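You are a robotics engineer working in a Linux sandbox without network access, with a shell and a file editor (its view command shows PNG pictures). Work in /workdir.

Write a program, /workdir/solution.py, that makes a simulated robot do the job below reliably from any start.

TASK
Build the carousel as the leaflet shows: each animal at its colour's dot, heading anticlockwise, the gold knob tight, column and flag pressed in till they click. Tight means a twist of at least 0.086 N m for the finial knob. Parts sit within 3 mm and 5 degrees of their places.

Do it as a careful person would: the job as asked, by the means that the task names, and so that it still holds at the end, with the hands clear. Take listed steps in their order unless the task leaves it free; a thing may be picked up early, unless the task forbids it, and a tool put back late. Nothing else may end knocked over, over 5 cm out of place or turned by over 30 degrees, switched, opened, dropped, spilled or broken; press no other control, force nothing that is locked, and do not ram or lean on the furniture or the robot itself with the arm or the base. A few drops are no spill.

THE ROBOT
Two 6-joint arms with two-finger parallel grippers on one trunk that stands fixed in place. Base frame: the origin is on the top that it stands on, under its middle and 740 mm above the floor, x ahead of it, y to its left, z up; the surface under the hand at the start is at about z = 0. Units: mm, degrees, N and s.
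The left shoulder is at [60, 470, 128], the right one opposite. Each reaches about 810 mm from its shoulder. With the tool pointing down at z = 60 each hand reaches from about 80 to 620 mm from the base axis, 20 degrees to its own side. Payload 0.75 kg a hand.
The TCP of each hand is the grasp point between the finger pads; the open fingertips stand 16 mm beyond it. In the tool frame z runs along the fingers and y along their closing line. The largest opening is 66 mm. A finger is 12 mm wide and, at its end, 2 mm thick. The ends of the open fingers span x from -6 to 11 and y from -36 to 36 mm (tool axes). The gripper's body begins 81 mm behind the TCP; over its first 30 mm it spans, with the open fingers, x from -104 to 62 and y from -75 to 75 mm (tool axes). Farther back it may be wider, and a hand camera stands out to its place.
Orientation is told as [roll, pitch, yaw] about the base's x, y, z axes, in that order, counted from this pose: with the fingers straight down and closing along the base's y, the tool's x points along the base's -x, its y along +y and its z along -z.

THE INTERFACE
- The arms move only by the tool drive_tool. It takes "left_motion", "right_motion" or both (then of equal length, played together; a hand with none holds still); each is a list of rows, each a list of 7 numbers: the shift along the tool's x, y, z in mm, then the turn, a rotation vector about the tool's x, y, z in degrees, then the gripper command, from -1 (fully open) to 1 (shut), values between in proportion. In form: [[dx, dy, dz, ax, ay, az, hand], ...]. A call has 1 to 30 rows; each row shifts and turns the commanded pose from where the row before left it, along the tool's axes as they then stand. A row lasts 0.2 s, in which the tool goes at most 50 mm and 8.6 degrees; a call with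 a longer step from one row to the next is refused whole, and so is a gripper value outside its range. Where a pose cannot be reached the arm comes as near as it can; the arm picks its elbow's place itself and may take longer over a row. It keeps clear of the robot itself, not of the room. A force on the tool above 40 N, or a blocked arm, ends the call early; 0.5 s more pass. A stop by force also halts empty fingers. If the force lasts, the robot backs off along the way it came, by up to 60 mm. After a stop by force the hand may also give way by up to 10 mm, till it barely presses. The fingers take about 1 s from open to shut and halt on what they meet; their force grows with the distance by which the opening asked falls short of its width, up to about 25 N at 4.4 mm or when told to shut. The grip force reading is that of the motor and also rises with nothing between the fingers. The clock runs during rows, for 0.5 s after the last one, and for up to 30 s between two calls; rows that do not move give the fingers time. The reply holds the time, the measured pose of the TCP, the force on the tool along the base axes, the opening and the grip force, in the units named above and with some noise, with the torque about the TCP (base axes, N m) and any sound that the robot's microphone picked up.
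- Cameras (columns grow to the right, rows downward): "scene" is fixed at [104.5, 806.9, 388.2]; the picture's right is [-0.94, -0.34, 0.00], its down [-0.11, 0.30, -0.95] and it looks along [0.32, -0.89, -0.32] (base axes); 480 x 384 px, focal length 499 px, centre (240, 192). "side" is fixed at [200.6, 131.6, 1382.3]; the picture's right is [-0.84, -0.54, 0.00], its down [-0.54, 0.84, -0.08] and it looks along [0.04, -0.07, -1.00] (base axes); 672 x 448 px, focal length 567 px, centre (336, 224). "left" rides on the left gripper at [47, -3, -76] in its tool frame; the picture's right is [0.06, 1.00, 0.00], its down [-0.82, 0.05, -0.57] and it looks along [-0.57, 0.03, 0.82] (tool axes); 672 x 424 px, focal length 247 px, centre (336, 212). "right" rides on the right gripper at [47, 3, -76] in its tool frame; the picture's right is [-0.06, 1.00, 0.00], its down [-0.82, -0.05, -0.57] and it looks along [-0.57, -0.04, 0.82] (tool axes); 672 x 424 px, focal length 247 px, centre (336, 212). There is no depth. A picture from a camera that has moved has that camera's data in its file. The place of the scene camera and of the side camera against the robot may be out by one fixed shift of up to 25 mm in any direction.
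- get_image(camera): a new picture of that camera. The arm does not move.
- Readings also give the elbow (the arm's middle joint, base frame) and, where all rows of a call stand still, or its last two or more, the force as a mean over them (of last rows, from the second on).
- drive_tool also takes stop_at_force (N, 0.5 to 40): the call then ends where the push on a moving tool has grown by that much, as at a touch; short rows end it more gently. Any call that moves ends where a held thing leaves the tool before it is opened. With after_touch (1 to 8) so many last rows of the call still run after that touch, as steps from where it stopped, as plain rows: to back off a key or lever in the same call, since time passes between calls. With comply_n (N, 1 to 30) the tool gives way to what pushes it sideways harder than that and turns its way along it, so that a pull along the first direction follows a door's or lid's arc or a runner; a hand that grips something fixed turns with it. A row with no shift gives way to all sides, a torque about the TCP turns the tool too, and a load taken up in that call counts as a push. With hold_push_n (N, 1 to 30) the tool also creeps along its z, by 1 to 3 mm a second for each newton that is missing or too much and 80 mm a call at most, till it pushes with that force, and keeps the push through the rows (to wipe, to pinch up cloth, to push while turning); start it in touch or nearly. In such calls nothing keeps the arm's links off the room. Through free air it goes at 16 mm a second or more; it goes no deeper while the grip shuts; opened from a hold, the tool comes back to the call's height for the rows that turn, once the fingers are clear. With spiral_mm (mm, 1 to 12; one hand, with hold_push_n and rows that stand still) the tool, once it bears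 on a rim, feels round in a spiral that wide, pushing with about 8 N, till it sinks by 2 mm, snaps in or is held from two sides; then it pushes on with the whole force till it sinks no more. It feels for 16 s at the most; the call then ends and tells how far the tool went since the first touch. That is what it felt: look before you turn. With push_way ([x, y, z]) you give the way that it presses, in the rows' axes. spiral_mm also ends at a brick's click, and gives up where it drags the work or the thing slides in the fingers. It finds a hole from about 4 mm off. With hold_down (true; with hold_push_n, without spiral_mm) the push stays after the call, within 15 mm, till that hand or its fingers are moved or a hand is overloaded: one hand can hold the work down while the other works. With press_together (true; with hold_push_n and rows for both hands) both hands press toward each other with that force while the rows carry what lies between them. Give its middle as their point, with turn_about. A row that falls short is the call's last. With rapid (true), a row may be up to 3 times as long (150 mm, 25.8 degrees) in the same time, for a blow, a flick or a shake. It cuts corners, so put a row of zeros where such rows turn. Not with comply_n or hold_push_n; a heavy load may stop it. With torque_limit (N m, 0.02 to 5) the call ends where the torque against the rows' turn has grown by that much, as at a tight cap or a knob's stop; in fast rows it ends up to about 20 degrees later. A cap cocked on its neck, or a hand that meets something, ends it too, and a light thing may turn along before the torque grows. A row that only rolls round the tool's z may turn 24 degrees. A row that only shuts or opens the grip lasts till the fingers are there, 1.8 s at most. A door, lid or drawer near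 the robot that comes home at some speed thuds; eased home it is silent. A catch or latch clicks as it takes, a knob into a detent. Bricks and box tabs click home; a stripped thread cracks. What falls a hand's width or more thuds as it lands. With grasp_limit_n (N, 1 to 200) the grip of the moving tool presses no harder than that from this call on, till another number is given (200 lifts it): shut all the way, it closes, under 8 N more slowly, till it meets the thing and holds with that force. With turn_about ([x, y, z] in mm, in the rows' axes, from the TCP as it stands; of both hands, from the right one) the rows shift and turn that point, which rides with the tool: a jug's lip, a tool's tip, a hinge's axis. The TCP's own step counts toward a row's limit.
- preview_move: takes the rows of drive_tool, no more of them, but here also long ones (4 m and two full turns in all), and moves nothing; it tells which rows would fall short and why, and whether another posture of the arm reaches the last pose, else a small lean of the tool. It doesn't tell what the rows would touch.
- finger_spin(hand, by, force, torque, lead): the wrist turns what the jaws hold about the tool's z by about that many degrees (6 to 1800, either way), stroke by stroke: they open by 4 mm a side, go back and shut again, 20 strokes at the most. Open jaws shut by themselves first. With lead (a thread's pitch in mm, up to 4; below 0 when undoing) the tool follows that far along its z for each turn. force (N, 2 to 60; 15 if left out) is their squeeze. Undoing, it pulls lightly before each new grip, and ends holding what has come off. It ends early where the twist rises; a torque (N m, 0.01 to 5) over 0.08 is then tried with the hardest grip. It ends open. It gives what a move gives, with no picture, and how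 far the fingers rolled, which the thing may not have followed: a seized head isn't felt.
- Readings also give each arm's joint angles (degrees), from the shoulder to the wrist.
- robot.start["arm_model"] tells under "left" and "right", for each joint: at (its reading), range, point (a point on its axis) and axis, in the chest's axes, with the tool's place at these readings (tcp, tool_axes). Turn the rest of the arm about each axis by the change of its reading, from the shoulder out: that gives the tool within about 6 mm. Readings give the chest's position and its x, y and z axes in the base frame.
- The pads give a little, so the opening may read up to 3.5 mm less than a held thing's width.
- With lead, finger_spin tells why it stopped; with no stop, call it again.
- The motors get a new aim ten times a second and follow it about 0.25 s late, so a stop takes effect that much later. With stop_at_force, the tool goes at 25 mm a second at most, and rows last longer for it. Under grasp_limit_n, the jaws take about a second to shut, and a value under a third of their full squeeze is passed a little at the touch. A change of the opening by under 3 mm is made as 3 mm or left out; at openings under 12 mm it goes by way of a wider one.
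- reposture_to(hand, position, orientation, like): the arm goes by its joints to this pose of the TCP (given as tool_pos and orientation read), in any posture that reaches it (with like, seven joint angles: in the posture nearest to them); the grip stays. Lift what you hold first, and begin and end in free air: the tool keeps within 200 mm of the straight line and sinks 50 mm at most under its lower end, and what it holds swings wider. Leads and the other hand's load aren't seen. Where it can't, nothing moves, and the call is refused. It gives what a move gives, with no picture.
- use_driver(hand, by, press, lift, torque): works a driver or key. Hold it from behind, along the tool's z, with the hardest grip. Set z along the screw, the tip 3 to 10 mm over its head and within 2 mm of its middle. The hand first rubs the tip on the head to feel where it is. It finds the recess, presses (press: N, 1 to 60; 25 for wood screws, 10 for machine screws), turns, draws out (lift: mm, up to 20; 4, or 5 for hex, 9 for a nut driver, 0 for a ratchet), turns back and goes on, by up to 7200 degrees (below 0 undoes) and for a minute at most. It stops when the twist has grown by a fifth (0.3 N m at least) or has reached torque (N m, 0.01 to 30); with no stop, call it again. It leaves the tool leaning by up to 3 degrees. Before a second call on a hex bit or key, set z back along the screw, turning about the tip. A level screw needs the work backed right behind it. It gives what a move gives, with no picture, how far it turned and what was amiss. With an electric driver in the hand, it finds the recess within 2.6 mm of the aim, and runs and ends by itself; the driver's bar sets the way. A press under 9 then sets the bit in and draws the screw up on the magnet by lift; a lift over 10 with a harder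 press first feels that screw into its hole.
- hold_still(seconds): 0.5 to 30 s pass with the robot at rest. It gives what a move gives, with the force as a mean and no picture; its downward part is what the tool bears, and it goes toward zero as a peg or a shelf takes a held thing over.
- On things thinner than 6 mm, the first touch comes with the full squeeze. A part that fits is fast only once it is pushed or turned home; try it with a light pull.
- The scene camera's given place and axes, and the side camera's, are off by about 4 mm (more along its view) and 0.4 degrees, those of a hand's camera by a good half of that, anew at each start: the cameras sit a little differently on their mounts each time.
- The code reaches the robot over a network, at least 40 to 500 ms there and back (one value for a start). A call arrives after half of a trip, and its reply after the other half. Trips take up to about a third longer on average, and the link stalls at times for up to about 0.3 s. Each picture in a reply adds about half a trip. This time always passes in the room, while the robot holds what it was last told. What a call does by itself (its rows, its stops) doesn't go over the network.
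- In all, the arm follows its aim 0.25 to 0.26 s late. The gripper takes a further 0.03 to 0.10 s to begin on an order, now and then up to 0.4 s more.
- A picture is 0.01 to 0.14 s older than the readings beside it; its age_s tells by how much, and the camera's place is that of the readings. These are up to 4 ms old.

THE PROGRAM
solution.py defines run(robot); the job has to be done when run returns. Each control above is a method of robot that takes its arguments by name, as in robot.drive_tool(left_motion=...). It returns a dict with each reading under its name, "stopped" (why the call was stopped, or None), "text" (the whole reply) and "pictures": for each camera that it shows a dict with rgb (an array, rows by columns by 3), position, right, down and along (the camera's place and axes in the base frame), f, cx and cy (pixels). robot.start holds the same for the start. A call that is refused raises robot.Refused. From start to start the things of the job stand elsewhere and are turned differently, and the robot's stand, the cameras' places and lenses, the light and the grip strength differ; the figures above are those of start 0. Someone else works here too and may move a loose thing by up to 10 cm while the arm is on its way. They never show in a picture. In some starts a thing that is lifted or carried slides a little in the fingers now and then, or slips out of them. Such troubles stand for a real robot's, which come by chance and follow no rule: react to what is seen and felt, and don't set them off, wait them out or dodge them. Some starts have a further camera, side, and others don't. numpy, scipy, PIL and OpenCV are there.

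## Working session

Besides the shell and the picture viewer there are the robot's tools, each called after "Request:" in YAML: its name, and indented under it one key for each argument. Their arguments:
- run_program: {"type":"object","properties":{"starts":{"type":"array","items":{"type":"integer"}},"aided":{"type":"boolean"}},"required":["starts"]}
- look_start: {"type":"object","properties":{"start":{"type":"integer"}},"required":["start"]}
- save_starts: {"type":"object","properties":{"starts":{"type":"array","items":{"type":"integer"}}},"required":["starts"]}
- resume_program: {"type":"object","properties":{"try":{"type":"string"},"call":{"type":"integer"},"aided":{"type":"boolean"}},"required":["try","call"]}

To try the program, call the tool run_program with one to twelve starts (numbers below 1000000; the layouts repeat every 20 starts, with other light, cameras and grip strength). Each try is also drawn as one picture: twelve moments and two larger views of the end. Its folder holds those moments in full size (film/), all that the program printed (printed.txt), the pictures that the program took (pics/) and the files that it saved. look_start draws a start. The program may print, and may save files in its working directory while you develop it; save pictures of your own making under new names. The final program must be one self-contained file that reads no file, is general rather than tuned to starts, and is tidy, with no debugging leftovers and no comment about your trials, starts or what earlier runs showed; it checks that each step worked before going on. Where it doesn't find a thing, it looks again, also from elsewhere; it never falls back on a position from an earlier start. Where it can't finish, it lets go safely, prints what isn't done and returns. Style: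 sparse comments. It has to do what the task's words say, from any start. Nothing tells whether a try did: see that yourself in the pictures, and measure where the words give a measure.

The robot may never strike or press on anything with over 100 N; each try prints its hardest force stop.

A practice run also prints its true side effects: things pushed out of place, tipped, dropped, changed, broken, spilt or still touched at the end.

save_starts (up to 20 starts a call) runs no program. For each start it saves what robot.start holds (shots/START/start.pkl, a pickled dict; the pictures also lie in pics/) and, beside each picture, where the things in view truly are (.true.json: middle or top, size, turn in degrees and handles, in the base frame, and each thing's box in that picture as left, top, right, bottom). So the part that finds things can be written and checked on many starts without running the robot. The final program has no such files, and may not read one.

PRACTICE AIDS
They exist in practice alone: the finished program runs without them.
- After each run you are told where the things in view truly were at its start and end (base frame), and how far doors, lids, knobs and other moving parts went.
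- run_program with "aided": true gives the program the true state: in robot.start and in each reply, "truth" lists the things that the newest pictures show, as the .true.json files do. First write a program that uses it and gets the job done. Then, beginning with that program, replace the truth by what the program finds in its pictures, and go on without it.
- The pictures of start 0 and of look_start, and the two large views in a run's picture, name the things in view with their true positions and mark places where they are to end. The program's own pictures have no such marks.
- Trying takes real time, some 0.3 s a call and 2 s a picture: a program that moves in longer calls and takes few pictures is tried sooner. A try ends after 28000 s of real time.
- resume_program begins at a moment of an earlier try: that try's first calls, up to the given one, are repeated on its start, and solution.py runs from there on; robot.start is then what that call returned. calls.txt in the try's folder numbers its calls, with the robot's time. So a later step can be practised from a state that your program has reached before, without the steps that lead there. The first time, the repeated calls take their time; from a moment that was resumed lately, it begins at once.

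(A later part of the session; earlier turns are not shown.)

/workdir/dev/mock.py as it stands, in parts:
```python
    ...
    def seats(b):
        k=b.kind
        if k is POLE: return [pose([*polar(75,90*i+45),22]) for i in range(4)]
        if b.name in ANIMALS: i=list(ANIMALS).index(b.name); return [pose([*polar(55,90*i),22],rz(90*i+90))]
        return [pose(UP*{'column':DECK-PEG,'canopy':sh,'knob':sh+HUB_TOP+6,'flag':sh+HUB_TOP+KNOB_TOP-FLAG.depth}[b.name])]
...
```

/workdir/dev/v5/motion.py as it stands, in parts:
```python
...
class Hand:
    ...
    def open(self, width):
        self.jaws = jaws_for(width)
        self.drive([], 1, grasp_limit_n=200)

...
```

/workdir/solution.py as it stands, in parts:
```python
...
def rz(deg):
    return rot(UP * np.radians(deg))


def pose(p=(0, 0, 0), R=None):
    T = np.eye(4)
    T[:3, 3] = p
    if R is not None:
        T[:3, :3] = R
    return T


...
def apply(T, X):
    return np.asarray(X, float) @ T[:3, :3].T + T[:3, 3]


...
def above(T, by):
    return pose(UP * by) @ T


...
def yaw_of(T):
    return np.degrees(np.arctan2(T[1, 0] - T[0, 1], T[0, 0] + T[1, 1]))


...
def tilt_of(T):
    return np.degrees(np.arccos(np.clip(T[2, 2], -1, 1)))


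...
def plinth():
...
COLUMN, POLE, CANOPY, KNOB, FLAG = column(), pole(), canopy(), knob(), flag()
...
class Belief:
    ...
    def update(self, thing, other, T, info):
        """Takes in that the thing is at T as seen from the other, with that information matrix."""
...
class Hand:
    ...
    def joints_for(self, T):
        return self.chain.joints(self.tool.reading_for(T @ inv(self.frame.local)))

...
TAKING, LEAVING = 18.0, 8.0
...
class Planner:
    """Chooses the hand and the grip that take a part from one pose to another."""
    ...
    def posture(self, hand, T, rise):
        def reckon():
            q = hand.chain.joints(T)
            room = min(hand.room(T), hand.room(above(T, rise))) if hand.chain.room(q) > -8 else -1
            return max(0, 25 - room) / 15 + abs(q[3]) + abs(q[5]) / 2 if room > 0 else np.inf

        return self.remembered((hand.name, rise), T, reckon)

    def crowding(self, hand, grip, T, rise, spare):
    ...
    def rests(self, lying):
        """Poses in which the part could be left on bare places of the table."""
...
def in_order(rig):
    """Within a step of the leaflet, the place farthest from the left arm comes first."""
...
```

```bash
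cd /workdir/dev; sed -n 1,120p kit.py; cat sight.py
```

```text
from kin import *


# ---------------------------------------------------------------- the kit

ANY, BLACK, HOLE, WOOD, RED, WHITE, YELLOW, GOLD, BLUE, PALE, GREEN, MOSS, ORANGE, HAND, BAND = range(15)
VAGUE = (BAND,)
SHADES = np.log(12 + np.array([
    (185, 165, 138), (35, 32, 30), (85, 55, 30), (220, 170, 105), (150, 30, 28), (205, 192, 172), (200, 150, 22),
    (165, 118, 38), (45, 82, 132), (110, 130, 145), (95, 155, 108), (45, 85, 52), (195, 88, 30), (30, 27, 24),
    (170, 90, 50)], float))


def contrast(a, b):
    """Weights on log RGB that tell paint b from paint a, mostly by hue, and the step to expect."""
    step = SHADES[b] - SHADES[a]
    grey = step.mean(-1, keepdims=True)
    dark = np.isin([a, b], (BLACK, HOLE, MOSS, HAND))
    weights = unit(np.where(dark.any(0)[:, None], grey + 0 * step, step - 0.85 * grey))
    vague = np.isin([a, b], VAGUE).any(0) | dark.all(0)
    return weights, np.where(vague, 0, (weights * step).sum(-1))


class Grip:
    """A way to hold a part: the tool's pose in the part's frame; final if the part can be mounted so."""

    def __init__(self, T, width, cost, final):
        self.T, self.width, self.cost, self.final = T, width, cost, final


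def grips(points, pad, width, best, leans, headings=range(0, 360, 15), final=True):
    """The earlier points and the leans near the best one are preferred."""
    return [Grip(behind(leaning(point, heading, lean), pad), width, 0.5 * i + abs(abs(lean) - best) / 20, final)
            for i, point in enumerate(points) for heading in headings for lean in leans]


ON_END, X_UP, Y_UP, Y_DOWN, UPSIDE_DOWN = (rot(np.radians(turn)) for turn in
                                           ((0, 0, 0), (0, -90, 0), (90, 0, 0), (-90, 0, 0), (180, 0, 0)))


class Kind:
    """A part's shape and how to handle it.

    It looks the same after a turn by period (0: round) and much the same after the twins' turns. It takes the
    upright grips where it stands and the side grips where it lies in one of its falls. Depth is how far it sinks
    into its seat, and rise how far over the seat's mouth it is brought first.
    """

    def __init__(self, pieces, period, twins=(), span=None, step=15, holder=(), upright=(), falls=(), side=(),
                 stands=True, depth=0.0, rise=25.0):
        self.pieces, self.holder, self.period, self.step = pieces, list(holder), period, step
        self.twins, self.span = [pose(R=rz(yaw)) for yaw in twins], span or period or 1
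        self.upright_grips, self.side_grips, self.falls, self.stands = upright, side, falls, stands
        self.depth, self.rise = depth, rise
        cloud = np.vstack([piece.points() for piece in pieces])
        self.cloud = cloud[np.unique(np.rint(cloud / 3.5), axis=0, return_index=True)[1]]
        self.middle = UP * cloud[:, 2].max() / 2
        self.hull = cloud[ConvexHull(cloud).vertices]

    def resting(self, R):
        """That attitude, on the ground and with the part's middle over the origin."""
        return pose(-np.r_[(R @ self.middle)[:2], (self.hull @ R[2]).min()], R)

    def standing(self):
        return [pose(R=rz(yaw)) for yaw in np.arange(0, self.span, self.step)]

    def lying(self):
        return [self.resting(rz(yaw) @ R) for R in self.falls for yaw in range(0, 360, 15)]


DECK = 40.0
TRAY_FLOOR = 4.0
DOTS = ORANGE, GREEN, BLACK, BLUE


def plinth():
    rim, square, long, wide, hole, dot = 89.4, 11.3, 18.3, 7.2, 5.3, 7.9
    pieces = [Cone(90, 90, 0, DECK - 0.15, BAND), Cone(rim, rim, DECK - 0.15, DECK, WOOD),
              block(-square, square, -square, square, DECK, DECK + 0.05, HOLE)]
    for k, paint in enumerate(DOTS):
        pieces += [Cone(dot, dot, DECK + 0.25, DECK + 0.45, paint, polar(76, 90 * k)),
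                   Cone(hole, hole, DECK, DECK + 0.05, HOLE, polar(75, 90 * k + 45)),
                   Plate([rect(55 - wide, 55 + wide, -long, long) @ rz(90 * k)[:2, :2].T], DECK, DECK + 0.05, HOLE)]
    return pieces


def animal(paint, shapes, mark, marks):
    """Heads along x, with the origin under the middle of its tab."""
    long, wide, thick = 17.4, 6.8, 7.0
    legs = [rect(-18.0, -9.4, 21, 40), rect(4.9, 13.8, 21, 40)]
    pieces = ([block(-long, long, -wide, wide, 0, 20.7, paint)]
              + [Plate([shape], -thick, thick, paint, 'xzy') for shape in legs + shapes]
              + [Plate([shape], y, y + 0.15, mark, 'xzy') for shape in marks for y in (-thick - 0.15, thick)])
    rails = [block(-17, 17, y, y + 5, 0, 8, BAND) for y in (-12.5, 7.5)]
    ways = [grip for heading, side in ((0, 1), (180, -1)) for lean in range(-40, 56, 5)
            for grip in grips([(-2 - 6 * side * np.sign(lean), 0, 47)], 8, 2 * thick, 30, [lean], [heading])]
    by_tab = [grip for y in (-1, 1) for lean, z in ((45, 6), (50, 7), (55, 8), (90, 10), (-90, 10))
              for grip in grips([(0, 1.5 * y * (lean == abs(lean)), z)], 16, 2 * long, 50, [lean], [-90 * y], False)]
    return Kind(pieces, 360, twins=[180], holder=rails, upright=ways, falls=(Y_UP, Y_DOWN), side=by_tab, depth=18.0)


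def tiger():
    return animal(ORANGE, [bar(-11.2, 45.2, 7.9, 45.2, 9.0), oval(17.6, 54.3, 10.0, 8.9), oval(13.7, 64.0, 3.0),
                           bar(-17.8, 47.4, -25.3, 54.6, 2.5), bar(-25.1, 53.9, -25.2, 64.0, 2.5)],
                  BLACK, [rect(-13.3, -10.6, 44.0, 52.8) + [7 * k, 0] for k in range(3)])


def elephant():
    return animal(BLUE, [oval(-3.1, 46.5, 18.6, 14.8), oval(14.7, 54.4, 10.9, 10.9), bar(23.2, 52.0, 26.9, 33.8, 3.4)],
                  PALE, [oval(8.8, 52.6, 6.0, 9.1)])


def turtle():
    spots = [oval(-13.9 + 11 * k, 37.4, 4.4) for k in range(3)] + [oval(-7.9 + 10 * k, 48.3, 4.4) for k in range(2)]
    return animal(GREEN, [oval(-2.9, 28.7, 21.9, 28.4)[:17], oval(23.0, 45.3, 6.8, 5.4),
                          bar(13.3, 31.7, 22.1, 43.2, 3.3)], MOSS, spots)


def tapir():
    return animal(BLACK, [oval(-3.4, 46.7, 19.4, 13.4), oval(16.7, 48.1, 9.5, 7.1), bar(22.5, 47.6, 27.3, 41.2, 2.9),
from motion import *


# ---------------------------------------------------------------- looking

STANDING = spread([2.5, 2.5, 0.3], [0.3, 0.3, 2.5])
LYING = spread([2.5, 2.5, 1.5], 3)
MOVED = spread([40, 40, 2.0], [0.3, 0.3, 20])
FALLEN = spread([40, 40, 6.0], [8, 8, 20])
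GRIPPED = spread([2.0, 0.5, 2.0], [1.2, 4.0, 1.2])
SEATED = spread([0.3, 0.3, 1.0], [0.7, 0.7, 0.8])
END_ON = spread([1.2, 0, 1.2], [0, 5.0, 0])
PEG_TURNS = np.arange(-45, 45, 0.5)


def in_sight(view, X, bodies, spare=0.0):
    eye = view.node.T[:3, 3]
    depth = cast(bodies, eye, unit(X - eye).reshape(-1, 3))[0].reshape(X.shape[:-1])
    return view.shows(view.project(X)) & (depth > np.linalg.norm(X - eye, axis=-1) - spare)


def miscount(view, T, bodies):
    """By how many stripes a pole at T has to be shifted along itself for its first and last stripe to be right."""
    front = 5.2 * unit(apply(inv(T), view.node.T[:3, 3]) * [1, 1, 0])
    X = apply(T, STRIPES[:, None] * UP + front)
    shade, shown = sample(view.soft, view.project(X)[None])[0], in_sight(view, X, bodies)
    redness = shade[:, 0] - shade[:, 1]
    red, white = shown & (redness > max(0.45, 0.6 * np.median(redness[2:5]))), shown & (redness < 0.28)
    return int(red[6] or white[1]) - int(red[0] or white[5])


def fitted(rig, view, thing, guess, doubt):
    others = rig.screens(thing)
    fit = Fit(view, thing.pieces, guess, doubt, others, rig.rng)
    fit.slip = miscount(view, fit.T, others + [(thing.pieces, fit.T)]) if thing.kind is POLE and fit.quality else 0
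    fit.quality *= not fit.slip
    return fit


def agreement(rig, view, thing, T):
    """The share of a thing's borders that the view shows just where they would be at T."""
    edges = Edges(view, thing.pieces, T, rig.screens(thing))
    if len(edges) < 12:
        return 0.0
    offset, found = edges.match(view, view.project(apply(T, edges.X)), 3)
    return found @ np.exp(-0.5 * offset ** 2) / (len(edges) + 8)


def see(rig, view, thing, carriers=(), witnesses=()):
    """Fits a thing near where it is believed to be and takes that in; None if too little of it would show.

    Where the fit is at odds with the belief, the thing or its carriers have moved, if the witnesses' views agree.
    A hand's own camera sees a held animal end on, and can't tell how it has swung between the fingers.
    """
    belief, camera, loose = rig.belief, view.node, (thing, *carriers)
    known, doubt = belief.doubt(thing, camera), belief.doubt(thing, camera, loose)
    fit = fitted(rig, view, thing, thing.T, known)
    holder = next((hand for hand in rig.hands if hand.held is thing), None)
    for slack, enough, margin in ((1, 0.8, 0.05), (8, 0.55, 0.2))[:2 if holder else 1]:
        if fit.quality < enough:
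            wide = fitted(rig, view, thing, thing.T, known + slack * (doubt - known))
            fit = wide if wide.merit > fit.merit + margin else fit
    if fit.count < 25:
        return None
    for twin in () if thing.built else thing.kind.twins:
        turned = fitted(rig, view, thing, fit.T @ twin, doubt)
        if turned.merit > max(fit.merit + 0.15, 0.55):
            thing.local, fit = thing.local @ twin, turned
    if fit.quality < 0.45:
        return False
    if holder and holder.camera is camera and thing.kind in ANIMALS.values():
        lever = belief.slope(thing, camera)[:, thing.cols] @ thing.lever
        fit.blur(lever @ END_ON @ lever.T)
    away = between(thing.T, fit.seen)
    shock = away @ np.linalg.solve(np.eye(6) + fit.info @ known, fit.info @ away)
    fit.shock = shock  # dbg
    if shock > 40:
        gain = sum(agreement(rig, v, thing, fit.T) - agreement(rig, v, thing, thing.T) for v in witnesses or [view])
        fit.gain = gain  # dbg
        if gain < 0.06:
            return True
        for node in loose:
            belief.loosen(node, node.play)
    belief.update(thing, camera, fit.seen, fit.info)
    return True


def see_slid(rig, view, part):
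    """Looks for a held part that has slid or swung in the fingers."""
    held = part.local
    for slide in (0, -12, 12):
        part.local = held @ pose(UP * slide)
        rig.belief.loosen(part, 6 * part.play, 0)
        if see(rig, view, part):
            return True
    part.local = held
    return False


def spot(rig, view, thing, regions, play, least=0.45, decoys=()):
    """Searches regions (rests, centre, reach) for a thing and takes in the best match, if that is good enough."""
    belief, camera, kind = rig.belief, view.node, thing.kind
    eye, before = camera.T[:3, 3], (thing.T, thing.play, thing.parent)
    thing.found = False
    view.cover(rig.screens(thing))
    others = [other.middle for other in rig.things if other.found] + list(decoys)

    def trial(T):
        thing.put(T, play)
        ray, pinned = unit(thing.middle - eye), np.zeros((6, 6))
        pinned[:3, :3], pinned[5, 5] = (np.eye(3) - np.outer(ray, ray)) / 3 ** 2, np.radians(0.5 * kind.step) ** -2
        fit = fitted(rig, view, thing, T, np.linalg.inv(np.linalg.inv(belief.doubt(thing, camera)) + pinned))
        taken = any(norm(apply(fit.T, kind.middle) - middle) < 18 for middle in others)
        return fit.merit * (not taken) * (fit.count >= 20), T, fit

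    def restriped(T, slip):
        shift, ray = T[:3, 2] * slip * (STRIPES[1] - STRIPES[0]), apply(T, kind.middle) - eye
        return pose(shift - ray * shift[2] / ray[2]) @ T

    trials = [trial(T) for region in regions for T in scan(view, thing.pieces, *region, 6)]
    trials += [trial(restriped(T, fit.slip)) for _, T, fit in trials if fit.slip]
    if trials:
        trials += [trial(max(trials, key=lambda t: t[0])[1] @ twin) for twin in kind.twins]
        merit, T, fit = max(trials, key=lambda t: t[0])
        if merit > least:
            thing.put(T, play)
            belief.update(thing, camera, fit.seen, fit.info)
            return True
    thing.put(*before)
    thing.found = False
    return False


def orient(rig, view, plinth):
    """Turns the plinth's estimate by the quarter turns that the dots' colours call for."""
    spots = apply(plinth.T, [[[*polar(76, 90 * k + side), DECK] for side in (0, -20, 20)] for k in range(4)])
    shown = in_sight(view, spots, rig.screens(plinth)).all(1)
    shades = sample(view.soft, view.project(spots))
    steps, due = shades[:, 0] - shades[:, 1:].mean(1), SHADES[list(DOTS)] - SHADES[WOOD]
    rig.votes += [np.linalg.norm(steps - np.roll(due, k, 0), axis=1) @ shown for k in range(4)]
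    turns = int(rig.votes.argmin())
    plinth.local, rig.votes = plinth.local @ pose(R=rz(90 * turns)), np.roll(rig.votes, -turns)


def peg_marks(view, T):
    """For each turn of the peg from T, how well the yellow under the column's flange fits what it would leave bare."""
    disc = np.array([(x, y, PEG) for x, y in itertools.product(np.arange(-15, 15, 0.4), repeat=2) if np.hypot(x, y) < 15])
    shifts = np.array(list(itertools.product(np.arange(-1.5, 1.6, 0.5), repeat=2)))
    shade = sample(np.log(view.rgb + 12), view.project(apply(T, disc)) + shifts[:, None])
    eye, bare = apply(inv(T), view.node.T[:3, 3]), []
    for turn in PEG_TURNS:
        near, far = slab(eye @ rz(turn), (disc - eye) @ rz(turn), SQUARE_PEG.lo, SQUARE_PEG.hi + UP)
        bare.append(near.max(1) > np.minimum(far.min(1), 1))
    bare, yellow = [unit(a - a.mean(1, keepdims=True)) for a in (np.array(bare, float), shade[..., 1] - shade[..., 2])]
    return (bare @ yellow.T).max(1)


def aim(hand, target, heading, down, far, high=14, roll=0):
    """The tool pose from which the camera sees the target that many degrees off its axis, away from the fingers."""
    along = (leaning([0, 0, 0], heading, 0) @ hand.mount)[:3, 2]
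    sight = np.r_[polar(np.cos(np.radians(down)), heading), -np.sin(np.radians(down))]
    T = leaning([0, 0, 0], heading, np.degrees(np.arcsin(-along[2])) - down + high)
    T = pose(R=rot(sight * np.radians(roll))) @ T
    return pose(target - far * sight - (T @ hand.camera.local)[:3, 3]) @ T


def foresee(view, thing, others, origin):
    """The information that a view should give on a thing's pose about an origin; the room is a poor backdrop."""
    edges = Edges(view, thing.pieces, thing.T, others, gap=7)
    X, eye = apply(thing.T, edges.X), view.node.T[:3, 3]
    clear = edges.backed | on_table(eye + (X - eye) * eye[2] / np.maximum(eye[2] - X[:, 2:], 1))
    J = view.slopes(X, edges.n, origin)
    return J.T @ (J * np.where(clear, 2, 0.6)[:, None]) * edge_weight(2 * len(X)) * (len(X) > 14)


def bearing(hand, point):
    d = point - hand.chain.shoulder
    return np.degrees(np.arctan2(d[1], d[0]))


def park(hand):
    T = leaning([215, 330 * hand.side, 270], -40 * hand.side, 10)
    if apart(hand.T, T, 30, 15) > 1 and not hand.travel(T, None if hand.held else WIDEST):
        raise Trouble(f'the {hand.name} arm finds no way out')


def reach(hand, T, opening=None):
    """Goes to T with the other arm out of the way, if need be by way of its own parking place."""
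    park(hand.rig.other(hand))
    if not hand.travel(T, opening):
        park(hand)
        if not hand.travel(T, opening):
            raise Trouble(f'the {hand.name} arm finds no way')


def overlook(hand, point, turn, down, far, high=14):
    """Takes the camera to about that view of a point, or to the nearest that it can."""
    space, tries = Space(hand), 0
    for swing, lower, farther in sorted(itertools.product((0, -15, 15, -30, 30), (0, -10, 10, -20), (0, 30, 60, 100)),
                                        key=lambda way: abs(way[0]) / 15 + abs(way[1]) / 10 + way[2] / 30):
        T = aim(hand, point, bearing(hand, point) + hand.side * turn + swing, down + lower, far + farther, high)
        if tries < 3 and hand.room(T) > 3 and space.gap(T, WIDEST) > 15:
            tries += 1
            if hand.travel(T, WIDEST, 15):
                return True
    return False
```

```bash
cd /workdir/dev; export OMP_NUM_THREADS=1 OPENBLAS_NUM_THREADS=1; cat > /tmp/a.py <<'E'
import pickle,sys,numpy as np
np.set_printoptions(suppress=True,linewidth=170,precision=1)
C=pickle.load(open('/workdir/runs/020_start148/calls.pkl','rb'))
for c in C:
    if 336<=c[0]<=370: print(c[0],c[1][0],np.degrees(c[2]),np.degrees(c[3]),c[4])
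E
python3 /tmp/a.py; sed -n 1,40p cl.py; cat ev.py; cat ins.py; sed -n 345,364p ../runs/020_start148/calls.txt | cut -c1-260
```

```text
337 l [-54.1  58.6  23.3  -6.4  80.5  24.8] [-54.   58.3  23.1  -6.   81.   24.7] [-4.3  6.4 -0.3]
340 l [-54.1  58.3  24.1  -6.4  80.   24.7] [-54.   58.3  23.2  -6.1  80.7  24.8] [-0.1  0.5  1.9]
341 l [-54.2  58.   24.9  -6.4  79.6  24.7] [-54.1  58.3  23.7  -6.1  80.3  24.8] [0.3 0.4 1.3]
342 l [-54.2  57.7  25.6  -6.4  79.1  24.8] [-54.2  58.3  24.4  -6.1  79.8  24.7] [ 3.5 -4.8  3.4]
343 l [-54.2  57.5  26.3  -6.4  78.7  24.9] [-54.1  58.2  24.9  -6.1  79.4  24.8] [ 5.  -6.9  6.2]
344 l [-54.2  57.3  26.7  -6.4  78.4  24.9] [-54.2  57.9  25.5  -6.1  78.9  24.8] [ 6.7 -8.   8.7]
345 l [-54.2  57.2  27.1  -6.4  78.1  24.9] [-54.2  57.7  26.   -6.   78.3  24.5] [ 2.6 -3.4  5.5]
346 l [-54.2  57.2  27.5  -6.4  77.8  25. ] [-54.2  57.6  26.2  -6.   78.6  24.6] [ 1.7 -2.3  4.2]
347 l [-54.2  57.   27.9  -6.4  77.5  24.9] [-54.1  57.5  26.4  -6.   78.3  24.8] [ 4.5 -5.7  7.6]
348 l [-54.2  56.9  28.3  -6.4  77.2  25. ] [-54.2  57.3  26.9  -6.   77.6  24.4] [ 5.  -6.  10.1]
349 l [-54.1  59.7  18.4  -6.2  84.1  23.5] [-54.2  60.2  16.6  -5.8  85.3  23.4] [-6.9  8.7 -3.4]
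350 l [-53.8  56.7  22.3  -6.6  82.4  24.2] [-54.1  59.5  20.4  -6.   83.4  23.8] [  7.6 -12.1   2. ]
353 l [-54.5  68.9   2.6  -5.3  95.   22.3] [-54.5  67.9   2.9  -4.9  94.3  22.2] [-0.3  0.2  0.8]
356 l [-54.4  67.    6.5  -5.3  92.9  22.5] [-54.5  67.3   6.1  -4.9  93.   22.2] [ 1.3 -1.4  0.8]
357 l [-54.4  66.4   8.1  -5.3  92.   22.7] [-54.5  67.5   7.1  -4.7  92.4  22.3] [ 4.  -3.5  2.1]
358 l [-54.4  66.1   8.9  -5.3  91.5  22.7] [-54.5  67.1   7.9  -4.8  91.9  22.3] [-0.2  2.2 -1.1]
359 l [-54.4  65.8   9.7  -5.3  91.   22.7] [-54.5  67.1   7.8  -4.8  92.   22.3] [ 3.1 -2.   0.8]
360 l [-54.4  65.5  10.4  -5.3  90.5  22.8] [-54.5  67.3   8.   -4.8  91.7  22.3] [ 3.9 -4.2  1.7]
361 l [-54.4  64.7  12.4  -5.3  89.3  22.9] [-54.5  66.5  11.6  -4.7  89.7  22.5] [ 3.9 -5.6 -0.7]
362 l [-54.4  64.3  13.7  -5.3  88.5  22.9] [-54.5  66.3  12.   -4.7  89.4  22.8] [ 7.  -8.8  4. ]
363 l [-54.4  63.9  14.9  -5.3  87.7  23. ] [-54.5  66.3  12.2  -4.8  89.   22.8] [ 7.  -8.5  5.8]
364 l [-54.4  62.8  18.   -5.4  85.9  23.2] [-54.5  64.3  16.1  -4.8  86.7  22.9] [  7.2 -10.    6.7]
365 l [-54.3  63.9  17.   -5.3  86.6  23.1] [-54.5  64.7  14.6  -4.7  88.   22.7] [-3.1  3.7 -1. ]
368 l [-54.3  66.1   0.1  -5.4  99.2  21.7] [-54.4  65.4   2.   -5.2  98.5  22. ] [-1.5  0.3 -1. ]
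369 l [-54.3  62.8   7.2  -5.4  95.3  22.1] [-54.4  65.8   1.   -5.2  98.9  21.9] [-0.5  0.4  0.5]
370 l [-54.3  61.5  10.4  -5.3  93.4  22.3] [-54.4  66.3   0.   -5.3  99.2  21.9] [0.1 1.1 1.4]
"cl.py RUN n0 n1: tool position, joints, lag per drive call"
from off import *
import glob
run=sorted(glob.glob('../runs/%s*'%sys.argv[1]),key=len)[0]; S=pickle.load(open('../shots/0/start.pkl','rb'))
C={h:Chain(S['arm_model'][h],np.array([0,0,128.])) for h in('left','right')}
np.set_printoptions(precision=1,floatmode='fixed',sign=' ')
for n,h,c,q,F,t,ok in pickle.load(open(run+'/calls.pkl','rb')):
    if int(sys.argv[2])<=n<=int(sys.argv[3]): print(n,h[0],C[h].tool(q)[:3,3],'q',np.degrees(q),'lag',np.degrees(c-q),'F',F)
"ev.py RUN.. : one line per mounting attempt"
import sys,re
for run in sys.argv[1:]:
    t=open('/workdir/runs/%s/out.txt'%run).read().split('\n'); o=[]; cur=None; tr=[]
    for l in t:
        w=l.split()
        if not w: continue
        if w[0]=='plan':
            if w[3]=='held' and w[4]=='True': o.append('\n %s %s L%s t%s:'%(w[1],w[2][0],w[-2],w[-1][2:]))
            elif w[3]=='held': o.append('\n %s %s setdown'%(w[1],w[2][0]))
        elif w[0]=='TRUE':
            m=re.match(r'\s*TRUE (\w+) \[(.*)\] yaw (\S+) tilt (\S+)',l); tr.append((m[1],float(m[3]),m[4]))
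            if m[1]=='plinth' and len(tr)>1 and tr[-2][0] not in('plinth','pole','knob','flag','canopy'): o.append('(y%+.0f t%s)'%((tr[-2][1]-tr[-1][1]+45)%90-45,tr[-2][2]))
        elif w[0]=='wriggle': o.append('w')
        elif w[0]=='BLOCKED': o.append('B')
        elif w[0]=='TROUBLE': o.append('!'+' '.join(w[2:])+'!')
        elif w[0]=='==' and w[3]=='in': o.append('in')
    s=' '.join(o).split('\n')
    print('==',run); print('\n'.join(x for x in s if re.search(r' w |B|!|setdown',x)))
"ins.py RUN.. : one line per insertion attempt"
import sys,re
for run in sys.argv[1:]:
    L=open('/workdir/runs/%s/out.txt'%run).read().splitlines()
    for i,l in enumerate(L):
        if l.startswith('== checkpoint') and 'hover' in l:
            mis=[x for x in L[max(0,i-3):i] if 'misfit' in x][-1][10:]
            j=i+1; S=[]
            while j<len(L) and not L[j].startswith(('==','   BLOCKED','TROUBLE')):
                m=re.match(r'   \. *(\S+) r *(\S+) t *(\S+) F (\S+)',L[j])
                if m: S.append(m.groups())
                j+=1
            res='BLOCKED' if j<len(L) and 'BLOCKED' in L[j] else 'in'
            if res=='in' and len(sys.argv)>2 and 0: continue
            k=[s for s in S if -3.5<float(s[0])<3]
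            print(run,l.split()[2],l.split()[4],res,mis,' | '.join('%s %s,%s F%.0f'%(a,b,c,float(d)) for a,b,c,d in (k if res=='in' else S[-6:])[:7]))
345 499.6 s drive_tool
346 502.8 s drive_tool
347 503.6 s drive_tool
348 506.8 s drive_tool
349 509.0 s drive_tool
350 510.4 s drive_tool
351 510.5 s get_image
352 510.6 s get_image
353 511.9 s drive_tool
354 511.9 s get_image
355 512.0 s get_image
356 513.0 s drive_tool
357 513.8 s drive_tool
358 514.6 s drive_tool
359 515.4 s drive_tool
360 516.1 s drive_tool
361 516.9 s drive_tool
362 517.7 s drive_tool
363 518.5 s drive_tool
364 519.3 s drive_tool
```

```bash
cd /workdir/dev; export OMP_NUM_THREADS=1 OPENBLAS_NUM_THREADS=1; cat > el.py <<'E'
"el.py RUN.. : elbow angle at each hover"
import pickle,sys,re,numpy as np
for run in sys.argv[1:]:
    C=pickle.load(open(run+'/calls.pkl','rb')); L=open(run+'/out.txt').read().splitlines(); o=[]
    for i,l in enumerate(L):
        w=l.split()
        if w[:1]==['plan']: plan=w
        if l.startswith('== checkpoint') and 'hover' in l:
            n=int(w[2]); c=[c for c in C if c[0]<=n and c[1]==plan[2]][-1]
            j=i+1; nw=0
            while j<len(L) and not L[j].startswith(('==','   BLOCKED','TROUBLE')): nw+='wriggle' in L[j]; j+=1
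            e=np.degrees(c[3][2])
            if e<36: o.append('%s/%s L%s e%.0f %s%s'%(w[4],plan[2][0],plan[-2],e,'w'*nw,'B' if 'BLOCKED' in L[j] else ''))
    print(run[-12:],' | '.join(o))
E
python3 el.py ../runs/019* ../runs/020*; cat mock.py
```

```text
019_start106 pole/l L20 e32  | canopy/r L19 e35  | flag/r L16 e31 
019_start111 canopy/r L20 e29 
019_start112 pole/l L21 e34  | canopy/r L10 e31  | canopy/r L9 e30 
019_start117 canopy/r L10 e30  | knob/r L9 e35 
019_start120 knob/r L8 e30 
019_start121 column/r L15 e34  | canopy/r L20 e32 
019_start124 canopy/r L19 e30 
019_start127 
019_start135 elephant/l L37 e32  | knob/r L10 e34 
019_start136 turtle/l L40 e26 www | pole/l L21 e31  | knob/r L10 e35 
019_start138 column/r L14 e30 wwwB | column/r L14 e29 wwwB | column/r L14 e28 wwwB | column/r L14 e20 wwwB | column/r L14 e21 wwwB | column/r L14 e19 wwwB
019_start139 canopy/r L9 e29 
020_start112 pole/l L20 e36  | knob/r L9 e34 
020_start120 knob/r L9 e28 
020_start124 column/r L15 e33  | tapir/l L40 e35  | canopy/r L19 e31 
020_start127 
020_start138 pole/l L19 e35 
020_start142 flag/r L30 e34 ww
020_start143 column/r L16 e34  | canopy/r L20 e28 
020_start145 column/r L15 e32  | elephant/l L35 e36  | canopy/r L20 e32  | knob/r L19 e35 w
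020_start148 pole/l L20 e23 wwwB | pole/l L20 e3 
020_start149 column/r L14 e27  | elephant/l L35 e24 ww | canopy/r L20 e32 
020_start150 elephant/l L25 e36 
020_start153 turtle/l L45 e22  | pole/l L17 e33 
"python3 mock.py layout[,layout] [seed] [drop rate] : runs ../solution.py on a fake robot with mocked picture fits"
import sys,os,pickle,json,glob,time,traceback,numpy as np
os.makedirs('/tmp/mock',exist_ok=True)
SRC=open(os.environ.get('SOL','/workdir/solution.py')).read()
def go(layout,seed,rate):
    d='/tmp/mock/%d_%d'%(layout,seed); os.makedirs(d,exist_ok=True); os.chdir(d)
    import types; M=types.ModuleType('sol'); sys.modules['sol']=M; G=M.__dict__
    exec(compile(SRC,'solution.py','exec'),G); globals().update({k:v for k,v in G.items() if k not in('go','time','__name__','os','sys')})
    rng=np.random.default_rng(seed+100*layout); note=lambda *a:(G['say'] if 'say' in G else print)('MOCK',*a)
    if 'checkpoint' in G: G['checkpoint']=lambda rig,tag:G['say']('== checkpoint',rig.n,tag,'t=%.0f'%rig.time); G['finish']=lambda:0
    tr={}
    for f in glob.glob('/workdir/shots/%d/pics/*.true.json'%layout):
        for t in json.load(open(f))['things']: tr[t['name']+('' if 'tray' not in t['name'] else str(t['centre'][1]>0))]=t
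    P=lambda t:pose([*t['centre'][:2],0],rz(t['yaw']))
    L,R=P(tr['carousel parts trayTrue']),P(tr['carousel parts trayFalse'])
    class B:
        def __init__(s,name,kind,T): s.name,s.kind,s.T,s.seat=name,kind,T,None
    W=[B('plinth',PLINTH,P(tr['carousel plinth']))]+[B(n,ANIMALS[n],L@pose([*p,4])) for n,p in dict(elephant=(-53,-80),tiger=(53,-80),turtle=(-53,-15),tapir=(57,-15)).items()]
    W+=[B('pole',POLE,L@pose([x,70,4])) for x in(-84,-28,28,84)]+[B('canopy',CANOPY,R@pose([20,34,4],rz(10))),B('column',COLUMN,R@pose([-80,-82,4])),B('knob',KNOB,R@pose([0,-100,4])),B('flag',FLAG,R@pose([75,-90,4]))]
    sh=DECK-PEG+SHOULDER
    def seats(b):
        k=b.kind
        if k is POLE: return [pose([*polar(75,90*i+45),22]) for i in range(4)]
        if b.name in ANIMALS: i=list(ANIMALS).index(b.name); return [pose([*polar(55,90*i),22],rz(90*i+90))]
        return [pose(UP*{'column':DECK-PEG,'canopy':sh,'knob':sh+HUB_TOP+6,'flag':sh+HUB_TOP+KNOB_TOP-FLAG.depth}[b.name])]
    class Robot:
        class Refused(Exception): pass
        def __init__(s):
            s.start=pickle.load(open('/workdir/shots/%d/start.pkl'%layout,'rb')); s.t=0; s.a={}; s.knocks={}; s.n=0; s.cpu=time.process_time()
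            s.start['truth']=[tr['carousel plinth']]
            for h in('left','right'):
                T=tool_reading(s.start,h); c=Chain(s.start['arm_model'][h],np.array([0,0,128.]))
                s.a[h]=types.SimpleNamespace(T=T,cmd=T,c=c,q=c.joints(T),open=66.,held=None,F=np.zeros(3),M=inv(T)@picture_pose(s.start['pictures'][h]))
        def reply(s,text='time',stopped=None):
            s.t+=min(30,time.process_time()-s.cpu)+.8; s.cpu=time.process_time(); s.n+=1
            r=dict(time=s.t,text=text,stopped=stopped,pictures={})
            for h,a in s.a.items():
                r.update({h+'_tool_pos':list(a.T[:3,3]),h+'_orientation':list(Rotation.from_matrix(a.T[:3,:3]@DOWN_POSE).as_euler('xyz',degrees=True)),h+'_opening':a.open,h+'_contact_force':list(a.F),h+'_wrist_torque':[0,0,getattr(a,'tw',0)],h+'_joint angles':[0]*7})
            return r
        def get_image(s,camera):
            a=s.a[camera]; C=a.T@a.M; r=s.reply()
            return dict(text='time',stopped=None,pictures={camera:dict(s.start['pictures'][camera],position=C[:3,3],right=C[:3,0],down=C[:3,1],along=C[:3,2])})
        def reposture_to(s,hand,**k): s.a[hand].cmd=s.a[hand].T; return s.reply()
        def hold_still(s,seconds): return s.reply()
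        def fall(s,b,at):
            for i in range(200):
                ways=b.kind.lying()+b.kind.standing()[:3]*b.kind.stands
                T=pose([*(at[:2]+rng.normal(size=2)*(20+i)),0])@ways[rng.integers(len(ways))]
                X=apply(T,b.kind.cloud)
                if 100<T[0,3]<420 and min(cKDTree(apply(o.T,o.kind.cloud)[:,:2]).query(X[:,:2])[0].min() for o in W if o is not b)>4 and norm(T[:2,3]-W[0].T[:2,3])>90: break
            b.T=T; note('fell',b.name,T[:3,3],'tilt %.0f'%tilt_of(T))
        def drive_tool(s,left_motion=None,right_motion=None,**o):
            h='left' if left_motion else 'right'; a=s.a[h]; text=''; rows=left_motion or right_motion
            assert 0<len(rows)<=30
            for row in rows:
                assert norm(row[:3])<=50 and norm(row[3:6])<=8.6 and abs(row[6])<=1,row
                s.t+=.2; a.cmd=a.cmd@pose(row[:3],rot(np.radians(row[3:6]))); q=a.c.joints(a.cmd)
                if a.c.room(q)<-9 or q[2]==0: note('OUT OF REACH',h,np.degrees(q))
                band=np.radians([.12,.8,.42,.1,.25,.2]); q=np.clip(a.q,q-band,q+band); T=a.c.tool(q); a.F=np.zeros(3); b=a.held
                if b and getattr(a,'spin',0):
                    low=b.T[2,3]+(15 if b.name=='knob' else 29)+16-T[2,3]
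                    if low>0: T=above(T,low); q=a.c.joints(T)
                    turn=row[5]*(norm(row[3:5])<1e-3)
                    if b.name=='canopy': b.T=b.T@pose(R=rz(-turn))
                    else:
                        b.turn=getattr(b,'turn',0)+turn; a.tw=min(.22,max(0,b.turn-1080)*.03+.03); b.tight=a.tw>.13; b.T=above(b.T,b.seat[2,3]-min(6,b.turn/180)-b.T[2,3])
                        if b.tight and not getattr(b,'did',0): b.did=1; W[9].T=W[9].T@pose(R=rz(-4))
                elif b:
                    X=T@a.rel; low=-apply(X,b.kind.hull)[:,2].min(); S=min([W[0].T@x for x in seats(b)],key=lambda S:norm(S[:2,3]-X[:2,3]))
                    off=norm(S[:2,3]-X[:2,3]); yaw=abs(wrap(yaw_of(inv(S)@X),{'column':90,'flag':1}.get(b.name,b.kind.period or 1)))
                    if off<25 and X[2,3]>S[2,3]-15:
                        b.inside=X[2,3]<S[2,3]+b.kind.depth and(getattr(b,'inside',0) or off<1.1 and yaw<3)
                        low=S[2,3]-X[2,3]+(b.kind.depth if not b.inside else 0)
                    if low>0: a.F[2]=2.3*low; T=above(T,low); q=a.c.joints(T)
                    if getattr(b,'inside',0) and off>.4: T=pose(np.r_[S[:2,3]-X[:2,3],0]*(1-.4/off))@T; q=a.c.joints(T)
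                    if b.name in('column','flag') and getattr(b,'inside',0) and a.F[2]>15 and not getattr(b,'snap',0): b.snap=1; text+='heard: snap\n'
                    b.T=T@a.rel
                a.q,a.T=q,T
                if b and not getattr(a,'spin',0) and len(rows)>12 and T[2,3]>120 and rng.random()<rate/25:
                    a.held=None; a.open=0; a.cmd=a.T; s.fall(b,T[:3,3]); return s.reply('the held thing left the tool; the commanded pose is now the measured one','left')
                want=33*(1-row[6])
                if b and want>a.open+1:
                    a.held=None; a.tw=0
                    if getattr(a,'spin',0): a.spin=0
                    elif getattr(b,'inside',0): b.T=turned_like(pose(b.T[:3,3]),b.T); b.seat=S
                    elif low<-6 or tilt_of(b.T)>8 and tilt_of(b.T)<80: note('LET GO',b.name,low,tilt_of(b.T)); s.fall(b,b.T[:3,3])
                if not a.held:
                    for c in (W[9:10] if T[2,3]<180 else [])+W[:0:-1] if want<a.open-1 else ():
                        X=apply(inv(T)@c.T,c.kind.cloud); X=X[(abs(X[:,0])<8)&(X[:,2]<16)&(X[:,2]>-15)&(abs(X[:,1])<a.open/2+2)]
                        if len(X) and np.ptp(X[:,1])>want: a.held,a.rel,want=c,inv(T)@c.T,np.ptp(X[:,1])-1.5; a.spin=c.seat is not None and c.name in('knob','canopy'); c.seat=c.seat if a.spin else None; break
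                    a.open=want
                for c in W:
                    if c is not a.held:
                        g=box_distance(hand_boxes(a.open),apply(inv(T)@c.T,c.kind.cloud)) if norm(c.T[:3,3]-T[:3,3])<330 else 9
                        if g<-.7 and (c.name,s.n) not in s.knocks: s.knocks[c.name,s.n]=g; note('KNOCK',h,c.name,round(g,1),'call',s.n,'row',rows.index(row),len(rows),T[:3,3],np.degrees(q),a.open)
            return s.reply(text.strip() or 'time')
    robot=Robot()
    def vinit(s,p,node):
        s.f,s.centre,s.corner,s.node,s.covered=p['f'],np.array([p['cx'],p['cy']])-.5,np.array([671,423]),node,None; s.true=picture_pose(p)
    View.__init__=vinit; View.cover=lambda s,b:0
    def body(pieces): return [b for b in W if any(pieces[-1] is p for p in b.kind.pieces+b.kind.holder)]
    def finit(s,view,pieces,guess,doubt,others,rng):
        s.T,s.quality=guess,0.; e=Edges(view,pieces,guess,others); s.count=len(e); Fit.last=s
        if s.count<12: return
        fix=view.node.T@inv(view.true); opts=[]
        for b in body(pieces):
            T=fix@b.T; p=90 if b.kind is PLINTH else b.kind.period
            for X in [T@pose(R=rz(y)) for y in range(0,360,p)] if p else [turned_like(T,guess)]:
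                d=between(guess,X); opts.append((d@np.linalg.solve(doubt+spread(1.5,1.5),d),X))
        chi,T=min(opts,key=lambda o:o[0]); s.edges=e; s.good=np.ones(len(e),bool); s.quality=.2
        if chi>30: return
        J=view.slopes(apply(guess,e.X),e.n,guess[:3,3]); info=J.T@J/(.09*(2+s.count/40))
        s.T=s.seen=T; s.quality=.85; s.info=np.linalg.solve(np.eye(6)+info@Fit.FLOOR,info)
    Fit.__init__=finit
    def scan(view,pieces,rests,centre,reach,keep):
        out=[]
        for b in body(pieces):
            T=view.node.T@inv(view.true)@b.T
            if (abs(T[:2,3]-centre[:2])<reach).all() and view.shows(view.project(apply(T,b.kind.middle))) and any(abs(tilt_of(r)-tilt_of(T))<20 and abs(T[2,3]-centre[2]-r[2,3])<15 for r in rests): out.append(T)
        return out
    def orient(rig,view,p): p.local=p.local@pose(R=rz(90*round(yaw_of(inv(p.T)@W[0].T)/90)))
    G.update(agreement=lambda rig,view,t,T:float(apart(T,t.T,.01,.01)>1),scan=scan,orient=orient,miscount=lambda *a:0,peg_marks=lambda view,T:np.cos(np.radians(4*(PEG_TURNS-yaw_of(inv(T)@W[10].T)))))
    t0=time.time()
    try: G['run'](robot)
    except Exception: traceback.print_exc(limit=-3)
    out=open('out.txt').read().splitlines() if 'say' in G else []
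    print('layout',layout,'seed',seed,'t=%.0f calls %d cpu %.0f'%(robot.t,robot.n,time.time()-t0),'seated',sum(b.seat is not None for b in W),'fast',sum(getattr(b,'tight',0)+getattr(b,'snap',0) for b in W),'knocks',len(robot.knocks),flush=True)
    for l in [l for l in out if l.startswith(('TROUBLE','MOCK','CRASH','stance'))][:int(os.environ.get('N',8))]: print('    ',l[:150],flush=True)
for l in sys.argv[1].split(','): go(int(l),int(sys.argv[2]) if len(sys.argv)>2 else 0,float(sys.argv[3]) if len(sys.argv)>3 else 0)
```

```bash
cd /workdir/dev; export OMP_NUM_THREADS=1 OPENBLAS_NUM_THREADS=1; cat > cpl.py <<'E'
"load a checkpoint offline"
import sys,os,types,pickle,numpy as np
def load(run,n,src='/workdir/solution.py'):
    os.makedirs('/tmp/cpl',exist_ok=True); os.chdir('/tmp/cpl')
    import re,pickletools
    data=open('/workdir/runs/%s/cp%d.pkl'%(run,n),'rb').read()
    M=types.ModuleType('sol'); sys.modules['sol']=M; G=M.__dict__
    exec(compile(open(src).read(),'solution.py','exec'),G)
    rig=G['restore'](None,'/workdir/runs/%s/cp%d.pkl'%(run,n))
    return G,rig
E
cat > /tmp/b.py <<'E'
import sys; sys.path.insert(0,'/workdir/dev')
from cpl import *
G,rig=load('020_start148',318); globals().update({k:v for k,v in G.items() if k!='__name__'})
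part=[p for p in in_order(rig) if not p.built][0]
P=Planner(rig,part); seats=[rig.plinth.T@part.seats[0]@pose(R=rz(y)) for y in range(0,360,15)]
print(part.T[:3,3],seats[0][:3,3],rig.plinth.T[:3,3])
for hand in rig.hands:
  out=[]
  for grip in [g for g in POLE.upright_grips if abs(yaw_of(g.T)-yaw_of(POLE.upright_grips[0].T))<1]:
    for s in seats:
        T=s@grip.T; c=P.posture(hand,T,43)
        if c<np.inf: out.append((grip.cost+c+P.crowding(hand,grip,T,43,LEAVING),grip.cost,c,P.crowding(hand,grip,T,43,LEAVING),180-tilt_of(T),grip.T[2,3],*np.degrees(hand.joints_for(above(T,43)))))
  print(hand.name); print(np.array(sorted(out)[:14]))
import time; t=time.time(); R=P.rests(True); print(len(R),sorted({tuple(np.round(apply(r,POLE.middle)[:2])) for r in R}))
E
python3 /tmp/b.py
```

```text
[399.54 195.13   4.2 ] [405.83 -39.99  22.2 ] [356.15  16.08  -0.09]
left
[[  3.55   0.75   2.69   0.1   49.9   77.57 -41.97  64.59  23.51 -47.92  85.63  83.05]
 [  3.98   1.25   1.69   1.05  20.12  98.76 -53.75  58.63  19.42  -6.76  84.54  24.74]
 [  4.28   1.25   3.03   0.    49.9   97.57 -41.97  65.47  17.98 -47.73  88.66  79.52]
 [  6.09   1.25   1.64   3.2   49.97  97.57 -43.15  51.2   44.62 -47.2   68.34  78.16]
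 [  6.26   0.75   1.23   4.28  20.12  78.76 -53.74  56.97  26.41  -6.87  79.27  25.52]
 [  7.15   1.25   1.11   4.79  20.18  98.76 -55.56  56.02  24.32  -1.23  80.63   8.41]
 [  7.17   0.75   2.12   4.3   20.28  78.76 -60.82  62.25  16.47  14.91  86.99 -40.83]
 [  8.05   1.25   3.09   3.71  50.26  97.57 -70.98  65.93  17.27  51.07  88.99 -79.19]
 [   inf   0.     0.27    inf  35.18  78.28 -54.77  42.37  57.07  -5.49  46.9   12.46]
 [   inf   0.     0.28    inf  35.23  78.28 -58.26  42.39  57.04   9.08  46.95 -12.75]
 [   inf   0.     0.72    inf  35.12  78.28 -51.49  44.52  53.37 -17.8   52.64  35.23]
 [   inf   0.     0.73    inf  35.26  78.28 -61.53  44.6   53.28  21.31  52.77 -35.43]
 [   inf   0.     1.01    inf  35.04  78.28 -48.77  48.95  45.63 -25.63  62.74  52.9 ]
 [   inf   0.     1.02    inf  35.28  78.28 -64.23  49.09  45.46  29.05  62.92 -52.98]]
right
[[  0.83   0.     0.83   0.    35.1   78.28  51.13  29.4   78.45   2.28  38.11 -10.88]
 [  0.85   0.75   0.1    0.    20.1   78.76  51.79  37.59  60.77  -1.46  62.4   -7.39]
 [  0.96   0.     0.96   0.    35.17  78.28  55.13  29.69  78.04 -14.99  39.1   18.21]
 [  1.01   0.     1.01   0.    35.03  78.28  47.32  30.95  76.05  17.14  43.24 -37.46]
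 [  1.09   0.5    0.59   0.    35.1   98.28  51.14  28.39  76.02   1.88  41.54 -10.34]
 [  1.11   0.     1.11   0.    34.96  78.28  44.14  34.22  70.9   25.98  52.53 -57.72]
 [  1.14   0.75   0.39   0.    20.03  78.76  49.71  38.58  59.15   4.74  64.64 -26.14]
 [  1.21   0.5    0.71   0.    35.17  98.28  55.14  28.68  75.6  -14.24  42.48  17.21]
 [  1.26   0.5    0.76   0.    35.03  98.28  47.33  29.98  73.59  15.96  46.45 -35.79]
 [  1.3    0.     1.3    0.    34.89  78.28  41.88  39.04  63.08  30.02  64.   -72.67]
 [  1.35   1.25   0.1    0.    20.1   98.76  51.8   37.15  57.64  -1.52  65.97  -7.24]
 [  1.39   0.75   0.64   0.    19.96  78.76  47.9   40.69  55.64   9.77  69.22 -43.66]
 [  1.4    0.     1.4    0.    34.82  78.28  40.63  45.34  52.43  31.28  76.68 -84.12]
 [  1.44   0.5    0.87   0.08  35.22  98.28  58.81  30.84  72.35 -26.8   48.89  41.07]]
60 [(np.float64(130.0), np.float64(-60.0)), (np.float64(130.0), np.float64(90.0)), (np.float64(160.0), np.float64(-15.0)), (np.float64(160.0), np.float64(45.0)), (np.float64(205.0), np.float64(60.0))]
```

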